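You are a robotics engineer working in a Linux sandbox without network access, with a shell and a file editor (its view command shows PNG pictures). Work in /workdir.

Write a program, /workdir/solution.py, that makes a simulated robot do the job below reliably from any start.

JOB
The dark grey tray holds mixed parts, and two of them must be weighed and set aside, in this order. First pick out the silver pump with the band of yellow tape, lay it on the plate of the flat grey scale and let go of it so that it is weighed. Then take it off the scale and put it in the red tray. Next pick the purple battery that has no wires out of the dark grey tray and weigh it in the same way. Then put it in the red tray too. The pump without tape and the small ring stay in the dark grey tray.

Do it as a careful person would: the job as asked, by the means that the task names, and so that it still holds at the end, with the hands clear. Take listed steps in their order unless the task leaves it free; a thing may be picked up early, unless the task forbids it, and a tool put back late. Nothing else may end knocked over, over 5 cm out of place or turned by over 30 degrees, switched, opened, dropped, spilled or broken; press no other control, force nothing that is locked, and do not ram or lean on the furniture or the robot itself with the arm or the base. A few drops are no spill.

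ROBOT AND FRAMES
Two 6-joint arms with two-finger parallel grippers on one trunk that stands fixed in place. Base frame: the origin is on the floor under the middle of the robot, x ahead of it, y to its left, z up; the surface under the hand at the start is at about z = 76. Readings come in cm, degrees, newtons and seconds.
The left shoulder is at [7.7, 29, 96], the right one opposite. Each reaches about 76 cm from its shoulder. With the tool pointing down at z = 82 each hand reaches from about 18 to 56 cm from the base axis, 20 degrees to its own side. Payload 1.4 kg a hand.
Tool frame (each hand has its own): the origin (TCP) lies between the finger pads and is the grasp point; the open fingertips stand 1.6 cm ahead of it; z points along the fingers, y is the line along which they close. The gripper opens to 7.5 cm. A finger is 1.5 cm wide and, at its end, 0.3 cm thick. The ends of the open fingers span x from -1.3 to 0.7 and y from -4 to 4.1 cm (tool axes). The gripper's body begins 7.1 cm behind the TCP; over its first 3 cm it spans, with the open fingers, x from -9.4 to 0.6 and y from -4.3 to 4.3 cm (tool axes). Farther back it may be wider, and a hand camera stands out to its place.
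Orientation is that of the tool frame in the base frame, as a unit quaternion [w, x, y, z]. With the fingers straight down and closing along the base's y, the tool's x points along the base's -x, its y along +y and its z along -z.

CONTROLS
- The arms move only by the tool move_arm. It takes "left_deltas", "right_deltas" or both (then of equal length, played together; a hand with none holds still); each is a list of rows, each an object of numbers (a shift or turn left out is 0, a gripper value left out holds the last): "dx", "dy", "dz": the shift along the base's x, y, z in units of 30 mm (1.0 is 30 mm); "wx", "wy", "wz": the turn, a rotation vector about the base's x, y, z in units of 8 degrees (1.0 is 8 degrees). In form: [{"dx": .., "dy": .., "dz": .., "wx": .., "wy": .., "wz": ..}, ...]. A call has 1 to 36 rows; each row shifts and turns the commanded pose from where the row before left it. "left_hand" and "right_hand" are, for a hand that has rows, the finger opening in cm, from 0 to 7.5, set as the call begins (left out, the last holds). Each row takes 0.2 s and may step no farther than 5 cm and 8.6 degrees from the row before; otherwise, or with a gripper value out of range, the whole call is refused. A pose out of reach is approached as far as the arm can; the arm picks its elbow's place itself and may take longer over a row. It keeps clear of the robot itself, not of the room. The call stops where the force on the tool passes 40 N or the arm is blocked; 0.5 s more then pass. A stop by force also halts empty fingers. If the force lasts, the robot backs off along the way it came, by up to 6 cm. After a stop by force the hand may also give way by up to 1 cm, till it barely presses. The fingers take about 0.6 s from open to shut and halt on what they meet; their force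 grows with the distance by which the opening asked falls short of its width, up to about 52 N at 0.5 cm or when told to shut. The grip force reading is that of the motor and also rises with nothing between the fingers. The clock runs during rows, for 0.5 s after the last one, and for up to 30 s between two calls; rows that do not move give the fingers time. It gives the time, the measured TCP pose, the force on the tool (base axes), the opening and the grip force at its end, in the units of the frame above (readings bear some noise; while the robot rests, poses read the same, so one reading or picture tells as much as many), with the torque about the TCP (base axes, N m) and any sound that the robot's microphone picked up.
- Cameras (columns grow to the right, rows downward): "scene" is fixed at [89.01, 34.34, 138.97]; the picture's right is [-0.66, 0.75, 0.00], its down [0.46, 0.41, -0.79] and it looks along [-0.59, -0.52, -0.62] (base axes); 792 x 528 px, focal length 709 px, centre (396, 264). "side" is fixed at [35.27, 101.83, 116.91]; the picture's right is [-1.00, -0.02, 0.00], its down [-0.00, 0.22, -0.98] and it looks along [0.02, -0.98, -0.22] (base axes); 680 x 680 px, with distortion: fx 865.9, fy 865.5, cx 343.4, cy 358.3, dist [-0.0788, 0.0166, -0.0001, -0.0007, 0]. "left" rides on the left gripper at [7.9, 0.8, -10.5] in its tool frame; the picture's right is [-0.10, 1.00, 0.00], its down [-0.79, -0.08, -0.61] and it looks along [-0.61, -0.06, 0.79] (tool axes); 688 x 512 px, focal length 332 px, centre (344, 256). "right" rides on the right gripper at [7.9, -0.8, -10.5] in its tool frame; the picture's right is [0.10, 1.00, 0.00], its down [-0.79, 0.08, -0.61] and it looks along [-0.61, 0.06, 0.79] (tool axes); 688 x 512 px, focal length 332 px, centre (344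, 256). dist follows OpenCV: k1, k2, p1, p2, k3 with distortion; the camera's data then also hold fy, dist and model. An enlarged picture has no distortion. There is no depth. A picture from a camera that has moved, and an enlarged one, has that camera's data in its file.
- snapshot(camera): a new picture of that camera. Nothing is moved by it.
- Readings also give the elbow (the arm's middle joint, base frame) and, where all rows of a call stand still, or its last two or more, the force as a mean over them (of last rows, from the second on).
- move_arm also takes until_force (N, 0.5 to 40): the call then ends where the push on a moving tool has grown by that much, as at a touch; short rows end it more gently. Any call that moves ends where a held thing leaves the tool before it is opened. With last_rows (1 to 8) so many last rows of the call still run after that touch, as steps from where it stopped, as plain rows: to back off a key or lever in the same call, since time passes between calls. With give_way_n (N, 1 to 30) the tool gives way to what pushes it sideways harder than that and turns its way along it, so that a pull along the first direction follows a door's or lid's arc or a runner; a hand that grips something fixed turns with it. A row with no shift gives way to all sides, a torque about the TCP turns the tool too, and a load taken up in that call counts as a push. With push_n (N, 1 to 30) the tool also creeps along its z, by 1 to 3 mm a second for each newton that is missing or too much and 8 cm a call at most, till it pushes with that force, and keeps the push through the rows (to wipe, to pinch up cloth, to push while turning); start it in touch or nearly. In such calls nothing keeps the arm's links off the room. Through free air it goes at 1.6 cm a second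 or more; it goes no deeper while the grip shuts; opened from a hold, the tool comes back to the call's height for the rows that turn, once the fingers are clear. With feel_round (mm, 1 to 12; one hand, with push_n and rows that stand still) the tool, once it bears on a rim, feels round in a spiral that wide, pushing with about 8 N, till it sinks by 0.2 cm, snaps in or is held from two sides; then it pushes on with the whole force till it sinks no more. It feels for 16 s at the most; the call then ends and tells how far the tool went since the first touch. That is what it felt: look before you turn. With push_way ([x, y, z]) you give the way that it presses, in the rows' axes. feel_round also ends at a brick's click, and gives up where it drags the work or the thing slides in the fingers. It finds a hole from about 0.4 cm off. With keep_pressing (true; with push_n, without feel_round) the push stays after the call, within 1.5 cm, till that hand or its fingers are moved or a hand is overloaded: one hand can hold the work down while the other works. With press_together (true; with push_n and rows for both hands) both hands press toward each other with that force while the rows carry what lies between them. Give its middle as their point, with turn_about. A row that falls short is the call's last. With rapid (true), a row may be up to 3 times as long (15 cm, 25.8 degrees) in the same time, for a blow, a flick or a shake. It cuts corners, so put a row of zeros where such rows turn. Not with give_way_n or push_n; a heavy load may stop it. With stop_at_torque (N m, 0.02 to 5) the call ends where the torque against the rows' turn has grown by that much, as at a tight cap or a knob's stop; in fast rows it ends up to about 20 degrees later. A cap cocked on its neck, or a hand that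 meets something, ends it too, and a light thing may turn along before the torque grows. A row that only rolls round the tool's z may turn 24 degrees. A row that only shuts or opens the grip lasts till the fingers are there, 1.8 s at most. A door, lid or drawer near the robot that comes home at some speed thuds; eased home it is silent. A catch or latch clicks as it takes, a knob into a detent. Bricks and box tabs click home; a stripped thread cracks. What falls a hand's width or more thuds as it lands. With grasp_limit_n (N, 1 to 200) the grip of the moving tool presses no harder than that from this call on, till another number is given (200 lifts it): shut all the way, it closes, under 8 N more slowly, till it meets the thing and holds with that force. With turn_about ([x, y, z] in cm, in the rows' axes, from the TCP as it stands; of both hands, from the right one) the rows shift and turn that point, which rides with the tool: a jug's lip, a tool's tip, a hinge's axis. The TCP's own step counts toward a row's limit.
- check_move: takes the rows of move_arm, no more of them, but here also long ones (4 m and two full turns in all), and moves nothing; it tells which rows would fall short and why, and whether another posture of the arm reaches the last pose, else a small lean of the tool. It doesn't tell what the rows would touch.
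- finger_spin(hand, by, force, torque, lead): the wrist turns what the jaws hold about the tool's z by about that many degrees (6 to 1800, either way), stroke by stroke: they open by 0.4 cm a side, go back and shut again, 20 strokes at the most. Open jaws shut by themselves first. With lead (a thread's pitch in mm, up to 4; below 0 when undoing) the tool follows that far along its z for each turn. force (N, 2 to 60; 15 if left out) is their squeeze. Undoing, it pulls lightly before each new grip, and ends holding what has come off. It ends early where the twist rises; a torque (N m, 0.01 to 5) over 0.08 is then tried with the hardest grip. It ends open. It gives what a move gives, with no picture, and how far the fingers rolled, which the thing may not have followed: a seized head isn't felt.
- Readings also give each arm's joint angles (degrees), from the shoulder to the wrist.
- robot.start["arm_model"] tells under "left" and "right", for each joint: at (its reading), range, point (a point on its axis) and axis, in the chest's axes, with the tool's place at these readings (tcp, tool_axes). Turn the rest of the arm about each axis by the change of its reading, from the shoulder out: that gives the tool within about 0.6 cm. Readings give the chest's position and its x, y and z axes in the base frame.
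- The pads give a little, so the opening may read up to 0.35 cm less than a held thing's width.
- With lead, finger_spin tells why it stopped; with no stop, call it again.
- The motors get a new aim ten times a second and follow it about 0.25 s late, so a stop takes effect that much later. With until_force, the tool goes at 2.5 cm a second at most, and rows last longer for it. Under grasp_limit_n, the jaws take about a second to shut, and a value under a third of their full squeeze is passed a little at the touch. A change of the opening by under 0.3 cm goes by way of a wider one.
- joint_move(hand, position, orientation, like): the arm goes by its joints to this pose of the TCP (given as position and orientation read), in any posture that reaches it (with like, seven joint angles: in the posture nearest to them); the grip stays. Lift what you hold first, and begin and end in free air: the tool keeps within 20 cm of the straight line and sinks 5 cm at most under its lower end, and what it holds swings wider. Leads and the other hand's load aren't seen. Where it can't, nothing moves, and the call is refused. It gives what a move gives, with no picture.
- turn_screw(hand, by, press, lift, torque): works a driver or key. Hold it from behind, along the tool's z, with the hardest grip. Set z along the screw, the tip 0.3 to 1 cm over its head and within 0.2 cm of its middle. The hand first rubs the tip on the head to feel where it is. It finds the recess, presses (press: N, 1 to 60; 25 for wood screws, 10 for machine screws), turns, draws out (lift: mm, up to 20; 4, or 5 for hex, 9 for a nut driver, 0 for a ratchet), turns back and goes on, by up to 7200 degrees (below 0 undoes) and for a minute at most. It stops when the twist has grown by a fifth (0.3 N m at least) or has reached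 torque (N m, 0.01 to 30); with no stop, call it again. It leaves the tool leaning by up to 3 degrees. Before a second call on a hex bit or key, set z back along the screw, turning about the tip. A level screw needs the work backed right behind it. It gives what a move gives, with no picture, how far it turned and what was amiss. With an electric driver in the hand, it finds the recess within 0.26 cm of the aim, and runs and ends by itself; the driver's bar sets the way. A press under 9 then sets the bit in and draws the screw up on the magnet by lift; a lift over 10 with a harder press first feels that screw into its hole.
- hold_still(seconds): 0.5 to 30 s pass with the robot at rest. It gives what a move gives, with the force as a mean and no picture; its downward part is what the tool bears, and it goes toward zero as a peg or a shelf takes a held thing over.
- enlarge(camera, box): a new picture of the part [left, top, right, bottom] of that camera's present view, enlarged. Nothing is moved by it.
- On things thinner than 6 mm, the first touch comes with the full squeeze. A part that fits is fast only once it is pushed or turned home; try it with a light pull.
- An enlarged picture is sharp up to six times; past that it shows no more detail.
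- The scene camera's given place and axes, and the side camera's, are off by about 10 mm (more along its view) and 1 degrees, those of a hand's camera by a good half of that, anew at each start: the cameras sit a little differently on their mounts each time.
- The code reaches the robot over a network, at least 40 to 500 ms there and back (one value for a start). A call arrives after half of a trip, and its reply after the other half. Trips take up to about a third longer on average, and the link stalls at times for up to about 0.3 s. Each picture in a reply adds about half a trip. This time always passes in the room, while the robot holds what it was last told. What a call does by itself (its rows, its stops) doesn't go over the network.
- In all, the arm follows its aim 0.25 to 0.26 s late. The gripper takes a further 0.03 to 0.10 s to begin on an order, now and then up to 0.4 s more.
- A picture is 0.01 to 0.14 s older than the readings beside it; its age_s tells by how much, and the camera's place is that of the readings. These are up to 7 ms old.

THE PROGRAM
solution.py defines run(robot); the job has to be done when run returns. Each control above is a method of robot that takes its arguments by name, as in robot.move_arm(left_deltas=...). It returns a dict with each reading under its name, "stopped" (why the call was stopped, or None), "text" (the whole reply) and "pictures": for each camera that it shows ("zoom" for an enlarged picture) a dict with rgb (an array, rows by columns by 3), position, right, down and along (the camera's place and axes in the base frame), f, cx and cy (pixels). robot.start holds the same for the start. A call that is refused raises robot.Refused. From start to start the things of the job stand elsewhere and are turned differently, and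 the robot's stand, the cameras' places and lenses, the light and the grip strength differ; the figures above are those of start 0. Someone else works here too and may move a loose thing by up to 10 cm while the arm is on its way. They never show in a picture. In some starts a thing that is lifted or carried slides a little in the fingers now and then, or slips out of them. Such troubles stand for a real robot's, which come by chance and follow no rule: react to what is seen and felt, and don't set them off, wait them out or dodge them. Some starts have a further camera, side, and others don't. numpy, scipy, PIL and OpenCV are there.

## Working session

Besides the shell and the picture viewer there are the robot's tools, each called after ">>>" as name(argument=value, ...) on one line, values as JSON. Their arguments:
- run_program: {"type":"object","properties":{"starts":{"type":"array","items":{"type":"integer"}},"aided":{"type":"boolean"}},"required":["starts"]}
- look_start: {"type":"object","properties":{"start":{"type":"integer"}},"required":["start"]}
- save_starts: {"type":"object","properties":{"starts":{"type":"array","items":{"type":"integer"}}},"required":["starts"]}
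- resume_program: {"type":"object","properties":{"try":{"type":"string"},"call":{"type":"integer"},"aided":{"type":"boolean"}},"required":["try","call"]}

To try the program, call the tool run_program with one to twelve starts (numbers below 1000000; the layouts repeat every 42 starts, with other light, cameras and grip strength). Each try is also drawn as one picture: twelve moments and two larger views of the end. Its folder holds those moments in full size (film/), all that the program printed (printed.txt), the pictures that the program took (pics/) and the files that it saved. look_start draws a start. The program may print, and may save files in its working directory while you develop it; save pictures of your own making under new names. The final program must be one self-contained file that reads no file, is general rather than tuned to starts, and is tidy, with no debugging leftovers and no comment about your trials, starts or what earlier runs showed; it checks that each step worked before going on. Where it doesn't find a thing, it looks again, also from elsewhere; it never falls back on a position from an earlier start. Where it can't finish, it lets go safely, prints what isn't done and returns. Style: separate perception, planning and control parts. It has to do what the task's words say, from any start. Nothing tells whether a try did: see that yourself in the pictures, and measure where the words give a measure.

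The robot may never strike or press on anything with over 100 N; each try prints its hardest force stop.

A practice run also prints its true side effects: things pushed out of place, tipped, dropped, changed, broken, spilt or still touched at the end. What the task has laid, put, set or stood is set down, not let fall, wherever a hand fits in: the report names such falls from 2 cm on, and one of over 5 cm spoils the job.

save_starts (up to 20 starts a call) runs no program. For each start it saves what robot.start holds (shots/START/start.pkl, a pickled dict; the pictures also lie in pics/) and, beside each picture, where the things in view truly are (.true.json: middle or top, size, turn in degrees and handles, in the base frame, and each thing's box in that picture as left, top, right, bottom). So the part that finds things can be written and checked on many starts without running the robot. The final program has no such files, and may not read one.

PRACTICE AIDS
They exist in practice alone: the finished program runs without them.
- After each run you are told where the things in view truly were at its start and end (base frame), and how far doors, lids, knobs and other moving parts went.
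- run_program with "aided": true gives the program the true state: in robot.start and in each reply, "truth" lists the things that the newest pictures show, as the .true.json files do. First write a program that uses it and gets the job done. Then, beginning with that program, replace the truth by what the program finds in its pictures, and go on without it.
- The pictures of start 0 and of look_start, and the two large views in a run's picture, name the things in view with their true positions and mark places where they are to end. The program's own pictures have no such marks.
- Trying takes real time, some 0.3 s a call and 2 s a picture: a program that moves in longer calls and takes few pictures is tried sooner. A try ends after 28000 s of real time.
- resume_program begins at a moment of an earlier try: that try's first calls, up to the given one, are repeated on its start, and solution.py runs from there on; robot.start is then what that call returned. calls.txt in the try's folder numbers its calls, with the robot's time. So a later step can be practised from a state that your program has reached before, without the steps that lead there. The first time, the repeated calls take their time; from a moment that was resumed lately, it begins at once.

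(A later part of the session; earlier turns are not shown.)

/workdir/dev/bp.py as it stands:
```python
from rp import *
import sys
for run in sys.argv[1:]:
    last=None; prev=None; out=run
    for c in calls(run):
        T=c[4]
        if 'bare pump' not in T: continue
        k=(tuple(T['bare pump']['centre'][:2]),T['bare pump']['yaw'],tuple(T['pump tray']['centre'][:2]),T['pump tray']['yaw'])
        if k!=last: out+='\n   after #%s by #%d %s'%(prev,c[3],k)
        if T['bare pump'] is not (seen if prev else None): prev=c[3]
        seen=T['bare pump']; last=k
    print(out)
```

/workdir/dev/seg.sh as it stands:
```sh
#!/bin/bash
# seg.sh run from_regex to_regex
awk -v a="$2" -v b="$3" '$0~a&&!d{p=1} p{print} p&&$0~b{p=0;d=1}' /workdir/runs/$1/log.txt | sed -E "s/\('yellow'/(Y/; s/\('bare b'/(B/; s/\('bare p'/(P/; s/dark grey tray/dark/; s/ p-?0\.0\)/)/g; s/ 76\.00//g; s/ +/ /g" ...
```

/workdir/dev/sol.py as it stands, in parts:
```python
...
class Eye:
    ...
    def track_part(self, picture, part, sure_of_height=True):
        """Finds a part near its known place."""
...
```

>>> run_program(starts=[2,3,6,9,11,12,14,19], aided=true)

```text
start 2: the program ran to its end; ended at 319 s after 214 calls; force stops 0; side effects: none; picture: runs/015_start2/film.png
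truly, at the start (base frame, cm): yellow-taped pump middle [40.0, 14.5, 77.5], turned -4.0 degrees; bench scale pan top [49.8, 0.0, 77.8], turned -90.0 degrees; reject tray middle [28.1, -16.5, 78.0], turned 1.0 degrees; bare battery cell middle [45.4, 16.9, 77.0], turned -89.0 degrees; bare pump middle [39.4, 19.6, 77.5], turned 0.0 degrees; pump tray middle [40.0, 17.0, 78.0], turned -90.0 degrees; bench scale tare button middle [39.4, -5.5, 77.9], slid to -0.0 (shut 0.0, open 0.2); spare bottle collar middle [45.6, 21.1, 77.1], turned -90.0 degrees; bench scale middle [48.0, 0.0, 76.9], turned -90.0 degrees; charger power switch middle [52.6, 30.0, 80.5], turned to 0.0 degrees (shut 0.0, open 90.0); charger contact slide middle [59.0, 38.6, 81.4], slid to 1.6 (shut 0.0, open 1.6); black cell lead middle [64.2, 10.6, 76.3]; red cell lead middle [65.6, 14.2, 76.4]; laid-out set's battery cell middle [64.9, 6.5, 76.7], turned 90.0 degrees; laid-out set's intake weight middle [64.9, -10.7, 76.7], turned 90.0 degrees
truly, at the end (base frame, cm): yellow-taped pump middle [27.0, -16.6, 77.5], turned -89.0 degrees; bench scale pan top [49.8, 0.0, 77.8], turned -90.0 degrees; reject tray middle [28.1, -16.5, 78.0], turned 1.0 degrees; bare battery cell middle [30.6, -14.0, 77.0], turned -88.0 degrees; bare pump middle [39.4, 19.6, 77.5], turned 0.0 degrees; charger power switch middle [52.6, 30.0, 80.5], turned to 0.0 degrees (shut 0.0, open 90.0); spare bottle collar middle [45.6, 21.1, 77.1], turned -90.0 degrees; pump tray middle [40.0, 17.0, 78.0], turned -90.0 degrees; bench scale tare button middle [39.4, -5.5, 77.9], slid to -0.0 (shut 0.0, open 0.2); lowest housing shell middle [58.8, -58.9, 76.9], turned -130.0 degrees
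truly, parts that move: bench scale tare button slides from 0 (shut) to 2 (open) mm: -0 at the start, -0 to -0 on the way, -0 at the end; charger power switch turns from 0 (shut) to 90 (open) degrees: 0 at the start, 0 to 0 on the way, 0 at the end; charger contact slide slides from 0 (shut) to 16 (open) mm: 16 at the start, 16 to 16 on the way, 16 at the end; tester vent valve turns from 0 (shut) to 90 (open) degrees: 0 at the start, 0 to 0 on the way, 0 at the end; tester run button slides from 0 (shut) to 3 (open) mm: -0 at the start, -0 to -0 on the way, -0 at the end; tester clamp slide slides from 0 (shut) to 20 (open) mm: 20 at the start, 20 to 20 on the way, 20 at the end

start 3: the program ran to its end; ended at 359 s after 242 calls; force stops 0; side effects: pump was pushed out of place; picture: runs/015_start3/film.png
truly, at the start (base frame, cm): yellow-taped pump middle [50.0, 9.5, 77.5], turned -4.0 degrees; bench scale pan top [59.8, -5.0, 77.8], turned -90.0 degrees; reject tray middle [49.5, -29.4, 78.0], turned 154.0 degrees; bare battery cell middle [55.4, 11.9, 77.0], turned -89.0 degrees; bench scale tare button middle [49.4, -10.5, 77.9], slid to -0.0 (shut 0.0, open 0.2); bench scale middle [58.0, -5.0, 76.9], turned -90.0 degrees; pump tray middle [50.0, 12.0, 78.0], turned -90.0 degrees; tester vent valve middle [62.6, 46.3, 80.9], turned to 0.0 degrees (shut 0.0, open 90.0); bare pump middle [49.4, 14.6, 77.5], turned 0.0 degrees; tester run button middle [62.6, 51.7, 80.2], slid to -0.0 (shut 0.0, open 0.3); charger power switch middle [62.6, 25.0, 80.5], turned to 0.0 degrees (shut 0.0, open 90.0)
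truly, at the end (base frame, cm): yellow-taped pump middle [48.6, -28.2, 77.5], turned 64.0 degrees; bench scale pan top [59.8, -5.0, 77.8], turned -90.0 degrees; reject tray middle [49.5, -29.4, 78.0], turned 154.0 degrees; bare battery cell middle [50.6, -33.1, 77.0], turned 64.0 degrees; tester vent valve middle [62.6, 46.3, 80.9], turned to 0.0 degrees (shut 0.0, open 90.0); bare pump middle [49.5, 12.4, 77.5], turned -16.0 degrees; tester run button middle [62.6, 51.7, 80.2], slid to -0.0 (shut 0.0, open 0.3); bench scale tare button middle [49.4, -10.5, 77.9], slid to -0.0 (shut 0.0, open 0.2); pump tray middle [50.0, 12.0, 78.0], turned -90.0 degrees; charger power switch middle [62.6, 25.0, 80.5], turned to 0.0 degrees (shut 0.0, open 90.0)
truly, parts that move: bench scale tare button slides from 0 (shut) to 2 (open) mm: -0 at the start, -0 to -0 on the way, -0 at the end; tester vent valve turns from 0 (shut) to 90 (open) degrees: 0 at the start, 0 to 0 on the way, 0 at the end; tester run button slides from 0 (shut) to 3 (open) mm: -0 at the start, -0 to -0 on the way, -0 at the end; charger power switch turns from 0 (shut) to 90 (open) degrees: 0 at the start, 0 to 0 on the way, 0 at the end; charger contact slide slides from 0 (shut) to 16 (open) mm: 16 at the start, 16 to 16 on the way, 16 at the end; counter zero button slides from 0 (shut) to 3 (open) mm: -0 at the start, -0 to -0 on the way, -0 at the end; red stop button slides from 0 (shut) to 3 (open) mm: -0 at the start, -0 to -0 on the way, -0 at the end

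start 6: the program ran to its end; ended at 333 s after 212 calls; force stops 0; side effects: none; picture: runs/015_start6/film.png
truly, at the start (base frame, cm): yellow-taped pump middle [45.0, 14.5, 77.5], turned -4.0 degrees; bench scale pan top [54.8, 0.0, 77.8], turned -90.0 degrees; reject tray middle [57.7, -18.5, 78.0], turned -67.0 degrees; bare battery cell middle [50.4, 16.9, 77.0], turned -89.0 degrees; bare pump middle [44.4, 19.6, 77.5], turned 0.0 degrees; bench scale tare button middle [44.4, -5.5, 77.9], slid to -0.0 (shut 0.0, open 0.2); pump tray middle [45.0, 17.0, 78.0], turned -90.0 degrees; spare bottle collar middle [50.6, 21.1, 77.1], turned -90.0 degrees; bench scale middle [53.0, 0.0, 76.9], turned -90.0 degrees; charger power switch middle [57.6, 30.0, 80.5], turned to 0.0 degrees (shut 0.0, open 90.0); charger contact slide middle [64.0, 38.6, 81.4], slid to 1.6 (shut 0.0, open 1.6)
truly, at the end (base frame, cm): yellow-taped pump middle [58.4, -18.3, 77.5], turned 22.0 degrees; bench scale pan top [54.8, 0.0, 77.8], turned -90.0 degrees; reject tray middle [57.7, -18.5, 78.0], turned -67.0 degrees; bare battery cell middle [53.9, -16.2, 77.0], turned -157.0 degrees; bare pump middle [44.4, 19.6, 77.5], turned 0.0 degrees; tester vent valve middle [57.6, 51.3, 80.9], turned to 0.0 degrees (shut 0.0, open 90.0); pump tray middle [45.0, 17.0, 78.0], turned -90.0 degrees; charger power switch middle [57.6, 30.0, 80.5], turned to 0.0 degrees (shut 0.0, open 90.0); spare bottle collar middle [50.6, 21.1, 77.1], turned -90.0 degrees; tester run button middle [57.6, 56.7, 80.2], slid to -0.0 (shut 0.0, open 0.3); charger contact slide middle [64.0, 38.6, 81.4], slid to 1.6 (shut 0.0, open 1.6); bench scale tare button middle [44.4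, -5.5, 77.9], slid to -0.0 (shut 0.0, open 0.2)
truly, parts that move: bench scale tare button slides from 0 (shut) to 2 (open) mm: -0 at the start, -0 to -0 on the way, -0 at the end; charger power switch turns from 0 (shut) to 90 (open) degrees: 0 at the start, 0 to 0 on the way, 0 at the end; charger contact slide slides from 0 (shut) to 16 (open) mm: 16 at the start, 16 to 16 on the way, 16 at the end; tester vent valve turns from 0 (shut) to 90 (open) degrees: 0 at the start, 0 to 0 on the way, 0 at the end; tester run button slides from 0 (shut) to 3 (open) mm: -0 at the start, -0 to -0 on the way, -0 at the end; green start button slides from 0 (shut) to 3 (open) mm: -0 at the start, -0 to -0 on the way, -0 at the end; red stop button slides from 0 (shut) to 3 (open) mm: -0 at the start, -0 to -0 on the way, -0 at the end; line mains switch turns from 0 (shut) to 90 (open) degrees: 90 at the start, 90 to 90 on the way, 90 at the end

start 9: the program ran to its end; ended at 341 s after 225 calls; force stops 0; side effects: none; picture: runs/015_start9/film.png
truly, at the start (base frame, cm): yellow-taped pump middle [45.0, 14.5, 77.5], turned -4.0 degrees; bench scale pan top [54.8, 0.0, 77.8], turned -90.0 degrees; reject tray middle [48.7, -21.3, 78.0], turned 141.0 degrees; bare battery cell middle [50.4, 16.9, 77.0], turned -89.0 degrees; bench scale tare button middle [44.4, -5.5, 77.9], slid to -0.0 (shut 0.0, open 0.2); bench scale middle [53.0, 0.0, 76.9], turned -90.0 degrees; tester vent valve middle [57.6, 51.3, 80.9], turned to 0.0 degrees (shut 0.0, open 90.0); tester run button middle [57.6, 56.7, 80.2], slid to -0.0 (shut 0.0, open 0.3); bare pump middle [44.4, 19.6, 77.5], turned 0.0 degrees; pump tray middle [45.0, 17.0, 78.0], turned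 -90.0 degrees; charger power switch middle [57.6, 30.0, 80.5], turned to 0.0 degrees (shut 0.0, open 90.0); spare bottle collar middle [50.6, 21.1, 77.1], turned -90.0 degrees; charger contact slide middle [64.0, 38.6, 81.4], slid to 1.6 (shut 0.0, open 1.6)
truly, at the end (base frame, cm): yellow-taped pump middle [47.9, -20.5, 77.5], turned 50.0 degrees; bench scale pan top [54.8, 0.0, 77.8], turned -90.0 degrees; reject tray middle [48.7, -21.3, 78.0], turned 141.0 degrees; bare battery cell middle [49.1, -24.8, 77.0], turned -129.0 degrees; bare pump middle [44.4, 19.6, 77.5], turned 0.0 degrees; pump tray middle [45.0, 17.0, 78.0], turned -90.0 degrees; charger power switch middle [57.6, 30.0, 80.5], turned to 0.0 degrees (shut 0.0, open 90.0); spare bottle collar middle [50.6, 21.1, 77.1], turned -90.0 degrees; charger contact slide middle [64.0, 38.6, 81.4], slid to 1.6 (shut 0.0, open 1.6); bench scale tare button middle [44.4, -5.5, 77.9], slid to -0.0 (shut 0.0, open 0.2)
truly, parts that move: bench scale tare button slides from 0 (shut) to 2 (open) mm: -0 at the start, -0 to -0 on the way, -0 at the end; tester vent valve turns from 0 (shut) to 90 (open) degrees: 0 at the start, 0 to 0 on the way, 0 at the end; tester run button slides from 0 (shut) to 3 (open) mm: -0 at the start, -0 to -0 on the way, -0 at the end; charger power switch turns from 0 (shut) to 90 (open) degrees: 0 at the start, 0 to 0 on the way, 0 at the end; charger contact slide slides from 0 (shut) to 16 (open) mm: 16 at the start, 16 to 16 on the way, 16 at the end; counter zero button slides from 0 (shut) to 3 (open) mm: -0 at the start, -0 to -0 on the way, -0 at the end

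start 11: the program ran to its end; ended at 557 s after 266 calls; force stops 0; side effects: none; picture: runs/015_start11/film.png
truly, at the start (base frame, cm): yellow-taped pump middle [50.0, 9.5, 77.5], turned -4.0 degrees; bench scale pan top [59.8, -5.0, 77.8], turned -90.0 degrees; reject tray middle [38.6, -27.6, 78.0], turned -155.0 degrees; bare battery cell middle [55.4, 11.9, 77.0], turned -89.0 degrees; bench scale tare button middle [49.4, -10.5, 77.9], slid to -0.0 (shut 0.0, open 0.2); bench scale middle [58.0, -5.0, 76.9], turned -90.0 degrees; pump tray middle [50.0, 12.0, 78.0], turned -90.0 degrees; tester vent valve middle [62.6, 46.3, 80.9], turned to 0.0 degrees (shut 0.0, open 90.0); bare pump middle [49.4, 14.6, 77.5], turned 0.0 degrees; tester run button middle [62.6, 51.7, 80.2], slid to -0.0 (shut 0.0, open 0.3); charger power switch middle [62.6, 25.0, 80.5], turned to 0.0 degrees (shut 0.0, open 90.0)
truly, at the end (base frame, cm): yellow-taped pump middle [37.6, -28.8, 77.5], turned -66.0 degrees; bench scale pan top [59.8, -5.0, 77.8], turned -90.0 degrees; reject tray middle [38.6, -27.6, 78.0], turned -155.0 degrees; bare battery cell middle [55.3, 11.8, 77.0], turned -90.0 degrees; bare pump middle [49.4, 14.6, 77.5], turned 0.0 degrees; tester vent valve middle [62.6, 46.3, 80.9], turned to 0.0 degrees (shut 0.0, open 90.0); tester run button middle [62.6, 51.7, 80.2], slid to -0.0 (shut 0.0, open 0.3); pump tray middle [50.0, 12.0, 78.0], turned -90.0 degrees; charger power switch middle [62.6, 25.0, 80.5], turned to 0.0 degrees (shut 0.0, open 90.0); bench scale tare button middle [49.4, -10.5, 77.9], slid to -0.0 (shut 0.0, open 0.2); spare bottle collar middle [55.6, 16.1, 77.1], turned -90.0 degrees
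truly, parts that move: bench scale tare button slides from 0 (shut) to 2 (open) mm: -0 at the start, -0 to -0 on the way, -0 at the end; tester vent valve turns from 0 (shut) to 90 (open) degrees: 0 at the start, 0 to 0 on the way, 0 at the end; tester run button slides from 0 (shut) to 3 (open) mm: -0 at the start, -0 to -0 on the way, -0 at the end; charger power switch turns from 0 (shut) to 90 (open) degrees: 0 at the start, 0 to 0 on the way, 0 at the end; charger contact slide slides from 0 (shut) to 16 (open) mm: 16 at the start, 16 to 16 on the way, 16 at the end
Trying anew with the bare battery: it is not where it was
Trying anew with the bare battery: it is not where it was
Trying anew with the bare battery: it is not where it was
Trying anew with the bare battery: it is not where it was
Trying anew with the bare battery: it is not where it was
Trying anew with the bare battery: it is not where it was
Trying anew with the bare battery: it is not where it was
Trying anew with the bare battery: it is not where it was
Trying anew with the bare battery: it is not where it was
Trying anew with the bare battery: it is not where it was
Stopping: the bare battery could not be brought to the scale
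Not done: bringing the bare battery to the scale.
Not done: bringing the bare battery to the red tray.

start 12: the program ran to its end; ended at 355 s after 240 calls; force stops 0; side effects: pump was pushed out of place; picture: runs/015_start12/film.png
truly, at the start (base frame, cm): yellow-taped pump middle [28.6, 35.0, 77.5], turned 41.0 degrees; bench scale pan top [45.8, 31.7, 77.8], turned -45.0 degrees; reject tray middle [45.3, 3.6, 78.0], turned -86.0 degrees; bare battery cell middle [30.8, 40.5, 77.0], turned -44.0 degrees; pump tray middle [26.9, 36.8, 78.0], turned -45.0 degrees; bare pump middle [24.6, 38.2, 77.5], turned 45.0 degrees; spare bottle collar middle [27.9, 43.6, 77.1], turned -45.0 degrees; bench scale tare button middle [42.4, 20.4, 77.9], slid to -0.0 (shut 0.0, open 0.2); bench scale middle [44.5, 30.4, 76.9], turned -45.0 degrees; charger power switch middle [26.6, 54.9, 80.5], turned to 0.0 degrees (shut 0.0, open 90.0); black cell lead middle [48.5, 49.4, 76.3]; laid-out set's battery cell middle [51.9, 46.9, 76.7], turned 135.0 degrees; red cell lead middle [46.9, 52.9, 76.4]; charger contact slide middle [25.0, 65.5, 81.4], slid to 1.6 (shut 0.0, open 1.6); black motor lead middle [47.4, 55.7, 76.9]; laid-out set's pump middle [53.7, 50.9, 77.2], turned -45.0 degrees
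truly, at the end (base frame, cm): yellow-taped pump middle [45.1, 5.1, 77.5], turned 5.0 degrees; bench scale pan top [45.8, 31.7, 77.8], turned -45.0 degrees; reject tray middle [45.3, 3.6, 78.0], turned -86.0 degrees; bare battery cell middle [43.2, 1.1, 77.0], turned 3.0 degrees; bare pump middle [26.1, 36.6, 77.5], turned 44.0 degrees; pump tray middle [26.9, 36.8, 78.0], turned -45.0 degrees; spare bottle collar middle [27.9, 43.6, 77.1], turned -45.0 degrees; charger power switch middle [26.6, 54.9, 80.5], turned to 0.0 degrees (shut 0.0, open 90.0); bench scale middle [44.5, 30.4, 76.9], turned -45.0 degrees; charger contact slide middle [25.0, 65.5, 81.4], slid to 1.6 (shut 0.0, open 1.6); black cell lead middle [48.5, 49.4, 76.3]; red cell lead middle [46.9, 52.9, 76.4]; bench scale tare button middle [42.4, 20.4, 77.9], slid to -0.0 (shut 0.0, open 0.2); black motor lead middle [47.4, 55.7, 76.9]; laid-out set's battery cell middle [51.9, 46.9, 76.7], turned 135.0 degrees; laid-out set's switch panel middle [44.9, 59.0, 76.4], turned 45.0 degrees
truly, parts that move: bench scale tare button slides from 0 (shut) to 2 (open) mm: -0 at the start, -0 to -0 on the way, -0 at the end; charger power switch turns from 0 (shut) to 90 (open) degrees: 0 at the start, 0 to 0 on the way, 0 at the end; charger contact slide slides from 0 (shut) to 16 (open) mm: 16 at the start, 16 to 16 on the way, 16 at the end
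Trying anew with the taped pump: stopped in row 8 (left hand): the held thing left the tool; the commanded pose is now the measured one
Trying anew with the bare battery: it is not where it was

start 14: the program ran to its end; ended at 288 s after 208 calls; force stops 0; side effects: none; picture: runs/015_start14/film.png
truly, at the start (base frame, cm): yellow-taped pump middle [40.0, 4.5, 77.5], turned -4.0 degrees; bench scale pan top [49.8, -10.0, 77.8], turned -90.0 degrees; reject tray middle [40.9, -28.9, 78.0], turned -14.0 degrees; bare battery cell middle [45.4, 6.9, 77.0], turned -89.0 degrees; bench scale tare button middle [39.4, -15.5, 77.9], slid to -0.0 (shut 0.0, open 0.2); bench scale middle [48.0, -10.0, 76.9], turned -90.0 degrees; tester vent valve middle [52.6, 41.3, 80.9], turned to 0.0 degrees (shut 0.0, open 90.0); tester run button middle [52.6, 46.7, 80.2], slid to -0.0 (shut 0.0, open 0.3); pump tray middle [40.0, 7.0, 78.0], turned -90.0 degrees; bare pump middle [39.4, 9.6, 77.5], turned 0.0 degrees; charger contact slide middle [59.0, 28.6, 81.4], slid to 1.6 (shut 0.0, open 1.6); charger power switch middle [52.6, 20.0, 80.5], turned to 0.0 degrees (shut 0.0, open 90.0); tester clamp slide middle [60.2, 56.4, 81.9], slid to 2.0 (shut 0.0, open 2.0); spare bottle collar middle [45.6, 11.1, 77.1], turned -90.0 degrees; laid-out set's intake weight middle [64.9, -20.8, 76.7], turned 90.0 degrees; intake tube middle [65.7, -15.7, 76.8]
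truly, at the end (base frame, cm): yellow-taped pump middle [39.7, -28.2, 77.5], turned 75.0 degrees; bench scale pan top [49.8, -10.0, 77.8], turned -90.0 degrees; reject tray middle [40.9, -28.9, 78.0], turned -14.0 degrees; bare battery cell middle [42.7, -31.7, 77.0], turned -104.0 degrees; tester vent valve middle [52.6, 41.3, 80.9], turned to 0.0 degrees (shut 0.0, open 90.0); tester run button middle [52.6, 46.7, 80.2], slid to -0.0 (shut 0.0, open 0.3); bench scale tare button middle [39.4, -15.5, 77.9], slid to -0.0 (shut 0.0, open 0.2); charger power switch middle [52.6, 20.0, 80.5], turned to 0.0 degrees (shut 0.0, open 90.0); charger contact slide middle [59.0, 28.6, 81.4], slid to 1.6 (shut 0.0, open 1.6); bare pump middle [39.4, 9.6, 77.5], turned 0.0 degrees; tester clamp slide middle [60.2, 56.4, 81.9], slid to 2.0 (shut 0.0, open 2.0); spare bottle collar middle [45.6, 11.1, 77.1], turned -90.0 degrees; pump tray middle [40.0, 7.0, 78.0], turned -90.0 degrees; bench scale middle [48.0, -10.0, 76.9], turned -90.0 degrees
truly, parts that move: bench scale tare button slides from 0 (shut) to 2 (open) mm: -0 at the start, -0 to -0 on the way, -0 at the end; tester vent valve turns from 0 (shut) to 90 (open) degrees: 0 at the start, 0 to 0 on the way, 0 at the end; tester run button slides from 0 (shut) to 3 (open) mm: -0 at the start, -0 to -0 on the way, -0 at the end; charger contact slide slides from 0 (shut) to 16 (open) mm: 16 at the start, 16 to 16 on the way, 16 at the end; charger power switch turns from 0 (shut) to 90 (open) degrees: 0 at the start, 0 to 0 on the way, 0 at the end; tester clamp slide slides from 0 (shut) to 20 (open) mm: 20 at the start, 20 to 20 on the way, 20 at the end; red stop button slides from 0 (shut) to 3 (open) mm: -0 at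 the start, -0 to -0 on the way, -0 at the end

start 19: the program ran to its end; ended at 344 s after 228 calls; force stops 0; side effects: none; picture: runs/015_start19/film.png
truly, at the start (base frame, cm): yellow-taped pump middle [45.0, 19.5, 77.5], turned -4.0 degrees; bench scale pan top [54.8, 5.0, 77.8], turned -90.0 degrees; reject tray middle [40.8, -23.8, 78.0], turned 78.0 degrees; bare battery cell middle [50.4, 21.9, 77.0], turned -89.0 degrees; bare pump middle [44.4, 24.6, 77.5], turned 0.0 degrees; pump tray middle [45.0, 22.0, 78.0], turned -90.0 degrees; bench scale tare button middle [44.4, -0.5, 77.9], slid to -0.0 (shut 0.0, open 0.2); spare bottle collar middle [50.6, 26.1, 77.1], turned -90.0 degrees; bench scale middle [53.0, 5.0, 76.9], turned -90.0 degrees; charger power switch middle [57.6, 35.0, 80.5], turned to 0.0 degrees (shut 0.0, open 90.0)
truly, at the end (base frame, cm): yellow-taped pump middle [40.5, -25.3, 77.5], turned -12.0 degrees; bench scale pan top [54.8, 5.0, 77.8], turned -90.0 degrees; reject tray middle [40.8, -23.8, 78.0], turned 78.0 degrees; bare battery cell middle [43.7, -21.8, 77.0], turned 168.0 degrees; bare pump middle [44.4, 24.6, 77.5], turned 0.0 degrees; pump tray middle [45.0, 22.0, 78.0], turned -90.0 degrees; spare bottle collar middle [50.6, 26.1, 77.1], turned -90.0 degrees; charger power switch middle [57.6, 35.0, 80.5], turned to 0.0 degrees (shut 0.0, open 90.0); charger contact slide middle [64.0, 43.6, 81.4], slid to 1.6 (shut 0.0, open 1.6)
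truly, parts that move: bench scale tare button slides from 0 (shut) to 2 (open) mm: -0 at the start, -0 to -0 on the way, -0 at the end; charger power switch turns from 0 (shut) to 90 (open) degrees: 0 at the start, 0 to 0 on the way, 0 at the end; tester vent valve turns from 0 (shut) to 90 (open) degrees: 0 at the start, 0 to 0 on the way, 0 at the end; charger contact slide slides from 0 (shut) to 16 (open) mm: 16 at the start, 16 to 16 on the way, 16 at the end
Trying anew with the taped pump: it is not where it was
```

```bash
cd /workdir/dev; python3 bp.py 015_start3 015_start12; ./seg.sh 015_start11 "PLAN grasp bare battery -> scale" "SETBACK" | cut -c1-170; grep -c "track_part.*False" ../runs/015_start*/log.txt;  grep "track_part.*False" ../runs/015_start11/log.txt | cut -c1-60
```

```text
015_start3
   after #None by #2 ((49.4, 14.6), 0.0, (50.0, 12.0), -90.0)
   after #29 by #43 ((49.4, 12.1), -3.0, (50.0, 12.0), -90.0)
   after #141 by #143 ((49.5, 12.3), -12.0, (50.0, 12.0), -90.0)
   after #147 by #159 ((49.5, 12.4), -16.0, (50.0, 12.0), -90.0)
015_start12
   after #None by #2 ((24.6, 38.2), 45.0, (26.9, 36.8), -45.0)
   after #44 by #46 ((26.0, 36.8), 45.0, (26.9, 36.8), -45.0)
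   after #46 by #48 ((26.7, 36.0), 43.0, (26.9, 36.8), -45.0)
   after #48 by #59 ((26.1, 36.7), 42.0, (26.9, 36.8), -45.0)
   after #141 by #143 ((26.2, 36.6), 43.0, (26.9, 36.8), -45.0)
   after #143 by #145 ((26.1, 36.6), 44.0, (26.9, 36.8), -45.0)
 188.6 PLAN grasp bare battery -> scale ('right', '[-1.49 0.44 1.34 yaw-0.0 roll-15.0 pitch35.0]', 'open 2.39', array([ 37.29, 75.09, 34.56, 37.7 , 70.03, -53.09])) 0.7s
 188.6 > park
 195.2 #115 l 12 [27.28 41.23 97.90 yaw0.1 roll0.3 pitch-0.1] lag [ 0.28 0.23 -0.1 0.3 0.11 0.12] w7.50 g0 F [ 2. -1. 1.]
 200.4 #116 r 21 [53.05 9.92 85.97 yaw91.0 roll-14.7 pitch34.7] lag [-0.07 -0.34 0.41 -0.27 0.28 -0.65] w2.41 g0 F [-7. -6. -1.]
 200.4 track pic36 dark True 91/85/90 (49.58 13.44 y-1.4) TRUE (50.00 12.00 y0.0) err [ 0. 0. -1.27 -3.08 2.55 0. ] 0.5s
 200.4 track_part pic36 True 90/99/81 (5.41 -0.16 1.02 y90.8) TRUE (5.40 -0.10 1.00 y-89.0)
 200.4 > nudge [53.32 11.68 82.86 yaw89.4 roll-15.0 pitch35.0]
 203.4 #118 r 4 [53.29 11.55 82.61 yaw89.3 roll-14.9 pitch34.5] lag [ 0.23 -0.29 0.71 -0.36 -0.52 -0.33] w2.41 g0 F [-9. -8. 0.]
 203.4 track pic37 dark True 94/79/87 (49.45 13.54 y-1.4) TRUE (50.00 12.00 y0.0) err [ 0. 0. -1.34 -3.23 2.47 0. ] 0.5s
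 203.4 track_part pic37 True 93/96/61 (5.41 -0.16 1.02 y90.9) TRUE (5.40 -0.10 1.00 y-89.0)
 203.4 > nudge [53.97 11.77 79.96 yaw89.4 roll-15.0 pitch35.0]
 206.4 #120 r 4 [53.87 11.92 80.08 yaw89.4 roll-14.9 pitch35.2] lag [-0.27 -0.05 0.47 -0.54 0.08 -0.13] w2.41 g0 F [-6. -4. 0.]
 206.4 track pic38 dark True 89/72/76 (49.69 13.39 y-1.6) TRUE (50.00 12.00 y0.0) err [ 0. 0. -1.35 -3.56 2.5 0. ] 0.4s
 206.4 track_part pic38 True 83/97/32 (5.42 -0.25 1.02 y91.1) TRUE (5.40 -0.10 1.00 y-89.0)
 206.4 > nudge [54.19 11.52 80.07 yaw89.5 roll-15.0 pitch35.0]
 209.0 #122 r 2 [54.17 11.57 79.91 yaw89.5 roll-15.1 pitch35.0] lag [-0.3 0. -0.67 -0.92 0.61 -0.22] w2.41 g0 F [ 6. 6. -0.]
 209.0 track pic39 dark True 93/73/68 (49.75 13.33 y-1.7) TRUE (50.00 12.00 y0.0) err [ 0. 0. -1.43 -3.18 2.58 0. ] 0.5s
 209.0 track_part pic39 False 70/96/24 (5.42 -0.25 1.02 y91.1) TRUE (5.40 -0.10 1.00 y-89.0)
 209.0 SETBACK it is not where it was
../runs/015_start11/log.txt:10
../runs/015_start12/log.txt:1
../runs/015_start14/log.txt:0
../runs/015_start19/log.txt:1
../runs/015_start2/log.txt:0
../runs/015_start3/log.txt:0
../runs/015_start6/log.txt:0
../runs/015_start9/log.txt:0
 209.0   track_part pic39 False 70/96/24 (5.42 -0.25 1.02 y9
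 244.7   track_part pic44 False 75/99/24 (5.40 -0.12 1.02 y9
 282.0   track_part pic49 False 50/96/20 (5.34 -0.16 1.02 y9
 317.6   track_part pic54 False 60/98/20 (5.34 -0.14 1.02 y9
 358.9   track_part pic60 False 45/95/19 (5.25 -0.17 1.02 y8
 395.4   track_part pic65 False 0/0/0 (5.27 -0.12 1.02 y89.8
 433.7   track_part pic71 False 0/0/0 (5.28 -0.11 1.02 y89.4
 470.4   track_part pic76 False 45/97/19 (5.26 -0.17 1.02 y8
 508.7   track_part pic81 False 0/0/0 (5.24 -0.17 1.02 y89.2
 545.4   track_part pic86 False 50/96/19 (5.24 -0.18 1.02 y8
```

```bash
cd /workdir/dev; ./seg.sh 015_start3 "PLAN grasp taped pump -> scale" "> lay taped" | grep -v "track pic" | cut -c1-170; echo; ./seg.sh 015_start12 "PLAN grasp taped pump -> scale" "> lay taped" | grep -v "track pic" | cut -c1-170 | head -44
```

```text
 43.5 PLAN grasp taped pump -> scale ('right', '[-1.14 -0.02 1.11 yaw-0.0 roll5.0 pitch30.0]', 'open 3.35', array([ 45.99, 63.69, 53.3 , 39.19, 109.35, 46.81])) 0.6s
 43.5 > park
 50.0 #19 l 12 [27.29 41.11 97.92 yaw0.1 roll0.3 pitch-0.1] lag [ 0.29 0.11 -0.08 0.27 0.15 0.12] w7.53 g0 F [6. 0. 2.]
 54.9 #20 r 20 [47.25 8.65 86.23 yaw-3.3 roll5.1 pitch29.8] lag [-0.24 -0.13 0.42 0.1 0.11 0.37] w3.34 g0 F [-5. -7. -1.]
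 54.9 track_part pic10 True 77/100/100 (-1.44 -2.34 1.50 y-3.2 p-0.1) TRUE (-1.29 -2.41 1.50 y-4.0)
 54.9 > nudge [47.10 10.35 83.11 yaw-3.3 roll5.0 pitch29.9]
 58.2 #22 r 5 [47.11 10.30 82.73 yaw-3.5 roll4.5 pitch29.9] lag [ 0.09 -0.32 0.48 -0.43 -0.31 -0.1 ] w3.34 g0 F [-5. -5. 1.]
 58.2 track_part pic11 True 72/99/89 (-1.43 -2.34 1.50 y-3.1 p-0.1) TRUE (-1.29 -2.41 1.50 y-4.0)
 58.2 > nudge [47.05 10.66 81.07 yaw-3.3 roll5.0 pitch29.9]
 60.8 #24 r 3 [46.99 10.60 80.99 yaw-3.4 roll5.4 pitch29.6] lag [ 0.31 -0.12 0.88 0.56 -0.63 -0.22] w3.34 g0 F [ 1. -0. 1.]
 60.8 track_part pic12 True 76/98/83 (-1.44 -2.34 1.50 y-3.0 p-0.1) TRUE (-1.29 -2.41 1.50 y-4.0)
 60.8 > nudge [47.02 10.85 79.31 yaw-3.3 roll5.0 pitch29.9]
 63.4 #26 r 3 [46.85 10.67 78.59 yaw-3.4 roll4.5 pitch29.2] lag [ 0.11 -0.21 0.38 0.22 0.28 -0.22] w3.34 g0 F [-3. -4. 1.]
 63.4 track_part pic13 True 75/87/52 (-1.39 -2.35 1.50 y-1.6 p-0.2) TRUE (-1.29 -2.41 1.50 y-4.0)
 63.4 > nudge [47.16 10.89 78.62 yaw-1.4 roll5.0 pitch29.8]
 65.7 #28 r 2 [47.04 10.74 78.36 yaw-1.6 roll4.7 pitch29.9] lag [-0.25 -0.25 -0.88 -0.89 0.41 -0.41] w3.34 g0 F [ 1. 1. -1.]
 65.7 track_part pic14 True 80/79/41 (-1.39 -2.35 1.50 y-1.8 p-0.2) TRUE (-1.29 -2.41 1.50 y-4.0)
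 65.7 > nudge [47.38 10.71 78.61 yaw-1.4 roll5.0 pitch29.8] 0.4
 68.4 #30 r 3 [47.22 10.68 78.38 yaw-1.3 roll5.0 pitch29.7] lag [-0.28 -0.09 -0.52 -0.36 0.04 -0.16] w3.34 g0 F [-2. -2. -1.]
 70.7 #31 r 5 [47.20 10.57 78.48 yaw-1.0 roll4.8 pitch29.2] lag [-0.3 -0.2 -0.42 -0.56 0.49 0.17] w2.33 g31 F [-2. -3. -0.]
 70.7 WATCH None (Y, [50.0, 9.6, 77.5], -2.0) (B, [55.4, 11.9, 77.0], -89.0) (P, [49.4, 14.6, 77.5], 0.0)
 70.7 PLAN escape [-1.6 0.04 0. ]
 70.7 > nudge [47.20 10.57 78.98 yaw-1.0 roll4.8 pitch29.2] 0.4
 72.4 #33 r 3 [47.06 10.49 78.67 yaw-0.9 roll4.6 pitch29.0] lag [-0.58 -0.42 -1.57 -1.37 1.26 0.23] w2.33 g31 F [-1. 0. -2.]
 72.4 > nudge [47.20 10.57 78.98 yaw-1.0 roll4.8 pitch29.2] 0.4
 73.7 #34 r 2 [47.42 10.79 79.42 yaw-1.0 roll5.4 pitch29.6] lag [-0.36 -0.2 -1.13 -0.75 0.9 0.15] w2.33 g32 F [ 5. 7. -0.]
 73.7 > nudge [47.20 10.57 78.98 yaw-1.0 roll4.8 pitch29.2] 0.4
 75.2 #35 r 3 [46.88 10.26 78.55 yaw-1.0 roll4.2 pitch28.6] lag [-0.3 -0.11 -0.48 -0.22 0.59 0. ] w2.33 g31 F [ 2. 2. -2.]
 75.2 > nudge [47.20 10.57 78.98 yaw-1.0 roll4.8 pitch29.2] 0.4
 76.7 #36 r 3 [47.25 10.58 79.34 yaw-1.0 roll4.8 pitch29.2] lag [-0.2 -0.05 0.1 -0.06 0.43 0.01] w2.33 g31 F [-1. -0. 0.]
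 76.7 WATCH None (Y, [50.0, 9.6, 78.4], -1.0) (B, [55.4, 11.9, 77.0], -89.0) (P, [49.4, 14.6, 77.5], 0.0)
 76.7 > nudge [45.60 10.61 79.58 yaw-1.0 roll4.8 pitch29.2] 0.4
 79.1 #38 r 6 [45.37 10.40 79.08 yaw-1.0 roll4.5 pitch28.5] lag [-0.28 -0.44 -1.14 -1. 1.45 0.21] w2.31 g31 F [ 9. 9. -2.]
 79.1 > nudge [45.60 10.61 79.58 yaw-1.0 roll4.8 pitch29.2] 0.4
 80.6 #39 r 3 [45.73 10.80 79.77 yaw-0.9 roll5.4 pitch29.7] lag [-0.26 -0.38 -1.14 -0.67 1.2 0.23] w2.31 g31 F [ 4. 5. -2.]
 80.6 WATCH None (Y, [48.7, 9.6, 78.8], -2.0) (B, [55.4, 11.9, 77.0], -89.0) (P, [49.4, 12.1, 77.5], -3.0)
 80.6 > nudge [45.73 10.80 84.83 yaw-0.9 roll5.4 pitch29.7]
 83.2 #41 r 7 [45.72 10.74 84.48 yaw-0.9 roll5.2 pitch29.5] lag [-0.28 -0.46 -1.59 -0.99 1.48 0.29] w2.31 g31 F [ 0. -0. -3.]
 83.2 WATCH None (Y, [48.6, 9.7, 83.5], -2.0) (B, [55.4, 11.9, 77.0], -89.0) (P, [49.4, 12.1, 77.5], -3.0)
 83.2 held_part pic15 76/88/100 77/88/100 (-0.39 -0.01 0.30 y0.2 p-1.1)
 83.2 WATCH None (Y, [48.6, 9.7, 83.5], -2.0) (B, [55.4, 11.9, 77.0], -89.0) (P, [49.4, 12.1, 77.5], -3.0)
 83.2 > lay taped pump scale

 31.9 PLAN grasp taped pump -> scale ('left', '[0.50 0.08 0.88 yaw-0.0 roll0.0 pitch-0.0]', 'open 3.35', array([-18.4 , 16.39, 136.02, 27.6 , 90. , 23.95])) 0.7s
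 36.3 #15 l 4 [27.67 35.24 85.54 yaw42.2 roll0.0 pitch-0.7] lag [ 0.13 -0.03 -0.04 -0.43 0.54 -0.11] w3.32 g0 F [ 3. 2. -1.]
 36.3 track_part pic8 True 58/78/100 (-1.42 -2.32 1.50 y-3.6 p-0.1) TRUE (-1.36 -2.38 1.50 y-4.0)
 36.3 > nudge [27.98 35.20 82.88 yaw42.4 roll0.0 pitch-0.1]
 39.3 #17 l 4 [27.74 35.17 82.71 yaw42.6 roll0.1 pitch-0.4] lag [ 0.13 0.1 0.28 -0.17 -0.56 0.16] w3.32 g0 F [1. 1. 2.]
 39.3 track_part pic9 True 59/81/100 (-1.48 -2.32 1.50 y-3.5) TRUE (-1.36 -2.38 1.50 y-4.0)
 39.3 > nudge [27.88 35.14 80.84 yaw42.5 roll0.0 pitch-0.0]
 42.3 #19 l 3 [27.75 35.10 80.72 yaw42.5 roll-0.1 pitch-0.4] lag [ 0.19 0.12 0.28 -0.36 -0.58 0.19] w3.32 g0 F [-0. 1. 2.]
 42.3 track_part pic10 True 61/85/100 (-1.44 -2.32 1.50 y-3.4 p-0.1) TRUE (-1.36 -2.38 1.50 y-4.0)
 42.3 > nudge [27.95 35.15 79.08 yaw42.5 roll0.0 pitch-0.1]
 45.2 #21 l 3 [27.84 35.02 78.90 yaw42.3 roll0.1 pitch-0.3] lag [ 0.23 0.03 0.19 -0.3 -0.55 0.05] w3.32 g0 F [-0. 0. 1.]
 45.2 track_part pic11 True 59/91/100 (-1.44 -2.33 1.50 y-3.5 p-0.2) TRUE (-1.36 -2.38 1.50 y-4.0)
 45.2 > nudge [27.93 35.15 78.38 yaw42.4 roll-0.0 pitch-0.2] 0.4
 48.3 #23 l 3 [27.77 35.22 78.27 yaw42.5 roll0.1 pitch-0.3] lag [ 0.29 -0. 0.24 -0.25 -0.59 0.22] w3.32 g0 F [ 1. -1. 1.]
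 50.7 #24 l 5 [27.74 35.25 78.23 yaw42.2 roll0.1 pitch-0.3] lag [ 0.26 0.03 0.2 -0.24 -0.58 -0.04] w2.33 g33 F [ 1. -1. 2.]
 50.7 WATCH None (Y, [28.5, 35.1, 77.5], 41.0) (B, [30.8, 40.5, 77.0], -44.0) (P, [24.6, 38.2, 77.5], 45.0)
 50.7 PLAN escape [-1.18 -1.08 0. ]
 50.7 > nudge [27.74 35.25 78.73 yaw42.2 roll0.1 pitch-0.3] 0.4
 52.6 #26 l 3 [27.92 35.32 78.76 yaw42.2 roll0.3 pitch0.2] lag [-0.22 -0.1 -0.36 -0.21 0.59 -0.04] w2.33 g34 F [ 0. 1. -3.]
 52.6 WATCH None (Y, [28.6, 35.3, 77.9], 41.0) (B, [30.8, 40.5, 77.0], -44.0) (P, [24.6, 38.2, 77.5], 45.0)
 52.6 > nudge [26.56 34.17 79.33 yaw42.2 roll0.1 pitch-0.3] 0.4
 55.1 #28 l 6 [26.34 34.24 79.36 yaw42.3 roll0.1 pitch-0.3] lag [ 0.05 0.28 -0.16 0.16 -0. 0.01] w2.33 g34 F [ 2. 1. -2.]
 55.1 WATCH None (Y, [27.1, 34.4, 78.5], 41.0) (B, [30.8, 40.5, 77.0], -44.0) (P, [24.6, 38.2, 77.5], 45.0)
 55.1 > nudge [26.34 34.24 84.60 yaw42.3 roll0.1 pitch-0.3]
 58.3 #30 move_arm TEXT ['stopped in row 8 (left hand): the held thing left the tool; the commanded pose is now the measured one']
 58.3 SETBACK stopped in row 8 (left hand): the held thing left the tool; the commanded pose is now the measured one
 60.2 #31 l 5 [26.50 34.21 84.67 yaw42.3 roll0.1 pitch-0.2] lag [0. 0. 0. 0. 0. 0.] w0.00 g34 F [ 1. 0. -0.]
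 60.2 WATCH None (Y, [28.3, 33.0, 77.5], 41.0) (B, [30.8, 40.5, 77.0], -44.0) (P, [24.6, 38.2, 77.5], 45.0)
 60.2 > nudge [26.50 34.21 86.50 yaw42.3 roll0.1 pitch-0.2]
 62.1 #33 l 3 [26.40 34.20 86.66 yaw42.2 roll-0.2 pitch0.2] lag [-0.39 -0.09 -0.24 -0.22 0.54 -0.12] w0.00 g34 F [ 1. -0. -0.]
 62.1 WATCH None (Y, [28.6, 32.7, 77.5], 41.0) (B, [30.8, 40.5, 77.0], -44.0) (P, [24.6, 38.2, 77.5], 45.0)
 62.1 > pick taped pump scale
 62.1 > locate taped pump
 62.1 > look_at [26.13 33.87] 24.0 0
 64.4 #35 l 5 [28.80 34.17 88.59 yaw11.6 roll0.0 pitch-14.5] lag [-0.19 -0.01 -0.12 0.05 -0.5 0.65] w7.49 g0 F [-3. -0. -1.]
 64.4 detect_part pic12 taped pump 73/80/100 48/82/67 73/79/100 ('dark', '(-3.09 -3.89 1.50 y-3.9)', 'TRUE (-2.98 -4.01 1.50 y-4.0)') 0.4s
 64.4 > find dark 0
 64.4 > look_at [26.77 36.99 76. ] 24.0 0
 67.9 #37 l 2 [29.35 37.63 88.68 yaw18.6 roll0.2 pitch-14.5] lag [-0.21 -0.05 -0.02 0.3 -0.38 -0.02] w7.49 g0 F [-4. -1. -1.]
 67.9 detect pic13 dark True 98/96/86 46/54/66 (26.66 37.39 y45.8) TRUE (26.90 36.80 y45.0) err [ 0. 0. 0.31 -2.35 3.37 0. ] 1.0s
 67.9 detect_part pic13 taped pump 72/83/100 49/84/70 72/83/100 ('dark', '(-3.11 -3.89 1.50 y-4.0)', 'TRUE (-2.98 -4.01 1.50 y-4.0)') 0.5s
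 67.9 clutter 561
 67.9 PLAN grasp taped pump -> scale ('left', '[0.50 0.27 1.12 yaw-0.0 roll-10.0 pitch-0.0]', 'open 3.05', array([-19.51, 12.28, 141.86, 22.02, 80.77, 22.7 ])) 0.6s
 72.3 #39 l 5 [26.48 33.95 85.59 yaw41.7 roll-9.7 pitch-0.6] lag [-0.14 0.02 -0.23 -0.13 0.65 -0.3 ] w3.28 g0 F [4. 1. 0.]
```

```bash
cd /workdir/dev; cat > jm.py <<'EOF'
import pickle,sys,numpy as np
np.set_printoptions(precision=2,suppress=True,linewidth=200,floatmode='fixed',sign=' ')
M=pickle.load(open('/workdir/runs/%s/moves.pkl'%sys.argv[1],'rb')); last={}
for name,n,c,r,load in M:
    if name in last and int(sys.argv[2])<=n<=int(sys.argv[3]):
        pc,pr=last[name]
        print(n,len(c),'take',(c[0]-pc)[:4],'want',(c[-1]-c[0])[:4],'got',(r-pr)[:4],'lag',(r-c[-1])[:4])
    last[name]=(c[-1],r)
EOF
python3 jm.py 015_start3 20 42
cat > jm2.py <<'EOF'
import pickle,sys,numpy as np
np.set_printoptions(precision=2,suppress=True,linewidth=200,floatmode='fixed',sign=' ')
for run in sys.argv[1:]:
  M=pickle.load(open('/workdir/runs/%s/moves.pkl'%run,'rb'))
  for hand in ('left','right'):
    m=[x for x in M if x[0]==hand]; D=np.array([b[3]-a[3] for a,b in zip(m,m[1:])]); G=np.array([b[3]-b[2][-1] for b in m[1:]]); N=np.array([len(b[2]) for b in m[1:]]); Z=np.array([b[2][-1]-b[2][-min(2,len(b[2]))] for b in m[1:]])
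    if len(m)<20: continue
    out=run[4:]+' '+hand[0]
    for j in range(4):
        for s in (1,-1):
            k=(s*D[:,j]>0.25)&(s*Z[:,j]>0)&(N<9)
            out+=' | %5.2f±%.2f'%(G[k,j].mean(),G[k,j].std()) if k.sum()>2 else ' |     -     '
    print(out)
EOF
python3 jm2.py 015_start{2,3,6,9,11,12,14,19}
```

```text
20 20 take [ 4.55  3.88 -2.12 -3.17] want [ 65.14  55.39 -54.14 -21.35] got [ 69.73  58.16 -55.37 -24.01] lag [ 0.02 -1.17  1.22 -0.16]
22 5 take [ 0.20  0.00  0.84 -0.54] want [ 0.69  3.01  0.60 -4.56] got [ 0.74  3.48  0.51 -4.53] lag [-0.13 -0.70  0.29  0.42]
24 3 take [ 0.03  0.00  0.84  0.00] want [ 0.26  0.97  1.88 -3.30] got [ 0.14  0.50  2.92 -3.94] lag [-0.29 -1.16  0.49 -0.21]
26 3 take [ 0.00 -0.00  0.54 -0.54] want [ 0.29  2.08 -0.08 -1.86] got [ 0.24  2.76 -0.03 -1.66] lag [-0.33 -0.49  0.01  0.52]
28 2 take [-0.36 -1.39  0.58  0.00] want [-0.35 -0.33  0.97 -2.17] got [-0.24 -0.48  1.83 -2.67] lag [ 0.14  0.75  0.30  0.02]
30 3 take [-0.04  0.58 -0.00  0.14] want [-0.41  0.13 -0.94  0.49] got [-0.35 -0.08 -0.02 -0.18] lag [ 0.24 -0.04  1.21 -0.79]
31 5 take [ 0.00  0.00  0.00  0.00] want [ 0.00  0.00  0.00  0.00] got [-0.15  0.07 -0.52  0.79] lag [ 0.08  0.03  0.69 -0.00]
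33 3 take [-0.00 -0.87  0.00  0.12] want [ 0.00 -0.33 -0.51  0.85] got [ 0.04 -0.23 -0.12  0.69] lag [ 0.13  1.01  1.09 -0.27]
34 2 take [-0.00  0.00 -0.00  0.00] want [-0.04 -0.11 -0.39  0.15] got [-0.09 -0.27 -0.91  0.16] lag [ 0.07  0.85  0.57 -0.26]
35 3 take [ 0.01  0.62  0.84 -0.05] want [ 0.05  0.12  0.60 -0.06] got [ 0.06  0.03  1.50  0.00] lag [ 0.07  0.14  0.63 -0.14]
36 3 take [ 0.00  0.22 -0.00  0.00] want [-0.01  0.11 -0.94 -0.03] got [-0.04 -0.03 -1.50  0.66] lag [ 0.04 -0.22  0.07  0.55]
38 6 take [ 0.22 -1.12  0.64 -0.00] want [ 1.35 -3.36  5.84 -2.05] got [ 1.28 -3.14  6.35 -2.04] lag [-0.25  1.13 -0.06  0.57]
39 3 take [ 0.00 -0.00 -0.33 -0.00] want [ 0.06 -0.22 -0.45 -0.09] got [ 0.09 -0.55 -0.06 -0.89] lag [-0.23  0.80  0.66 -0.23]
41 7 take [-0.00 -0.10  0.00 -0.00] want [ 0.00 -2.33 -7.26  9.59] got [-0.04 -2.42 -6.41  9.13] lag [-0.27  0.82  1.50 -0.69]
start2 l | -0.07±0.11 |  0.24±0.12 | -0.69±0.30 |  1.04±0.29 | -0.39±0.49 |  0.09±0.34 |  0.08±0.51 |  0.63±0.33
start3 l | -0.11±0.09 |     -      | -0.85±0.23 |  0.93±0.18 | -0.15±0.81 |  0.29±0.70 | -0.04±0.47 |  0.14±0.26
start3 r | -0.18±0.11 |  0.13±0.15 | -0.69±0.33 |  0.77±0.26 |  0.01±0.43 |  0.43±0.54 | -0.24±0.29 |  0.32±0.35
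start6 l | -0.24±0.13 |  0.14±0.06 | -0.58±0.19 |  0.97±0.25 | -0.31±0.27 |  0.38±0.38 | -0.33±0.31 |  0.58±0.31
start6 r |     -      |  0.24±0.08 | -0.78±0.21 |  1.04±0.26 | -0.24±0.37 |  0.20±0.35 |  0.15±0.27 |  0.54±0.42
start9 l | -0.18±0.09 |     -      | -0.76±0.28 |  0.80±0.25 | -0.37±0.33 |  0.76±0.48 | -0.37±0.34 |  0.35±0.30
start9 r | -0.16±0.08 |     -      | -0.78±0.32 |  0.74±0.32 |  0.15±0.43 |  0.73±0.58 | -0.34±0.43 |  0.14±0.34
start11 l |     -      |     -      |     -      |     -      |     -      |     -      |     -      |     -     
start11 r | -0.19±0.10 |  0.27±0.05 | -0.91±0.39 |  0.94±0.30 | -0.48±0.34 |  0.31±0.58 |  0.03±0.42 |  0.60±0.49
start12 l | -0.08±0.19 |  0.11±0.17 | -0.50±0.29 |  0.81±0.33 | -0.06±0.46 |  0.72±0.40 | -0.39±0.28 |  0.20±0.42
start14 r | -0.15±0.15 |  0.14±0.04 | -0.49±0.20 |  1.10±0.24 | -0.66±0.29 |  0.15±0.31 |  0.11±0.27 |  0.54±0.31
start19 l | -0.18±0.05 |     -      | -0.63±0.20 |  1.02±0.22 | -0.25±0.26 |  0.18±0.35 | -0.05±0.27 |  0.46±0.25
start19 r | -0.07±0.16 |  0.22±0.07 | -0.74±0.23 |  0.80±0.31 | -0.11±0.26 |  0.66±0.40 | -0.27±0.26 |  0.30±0.38
```

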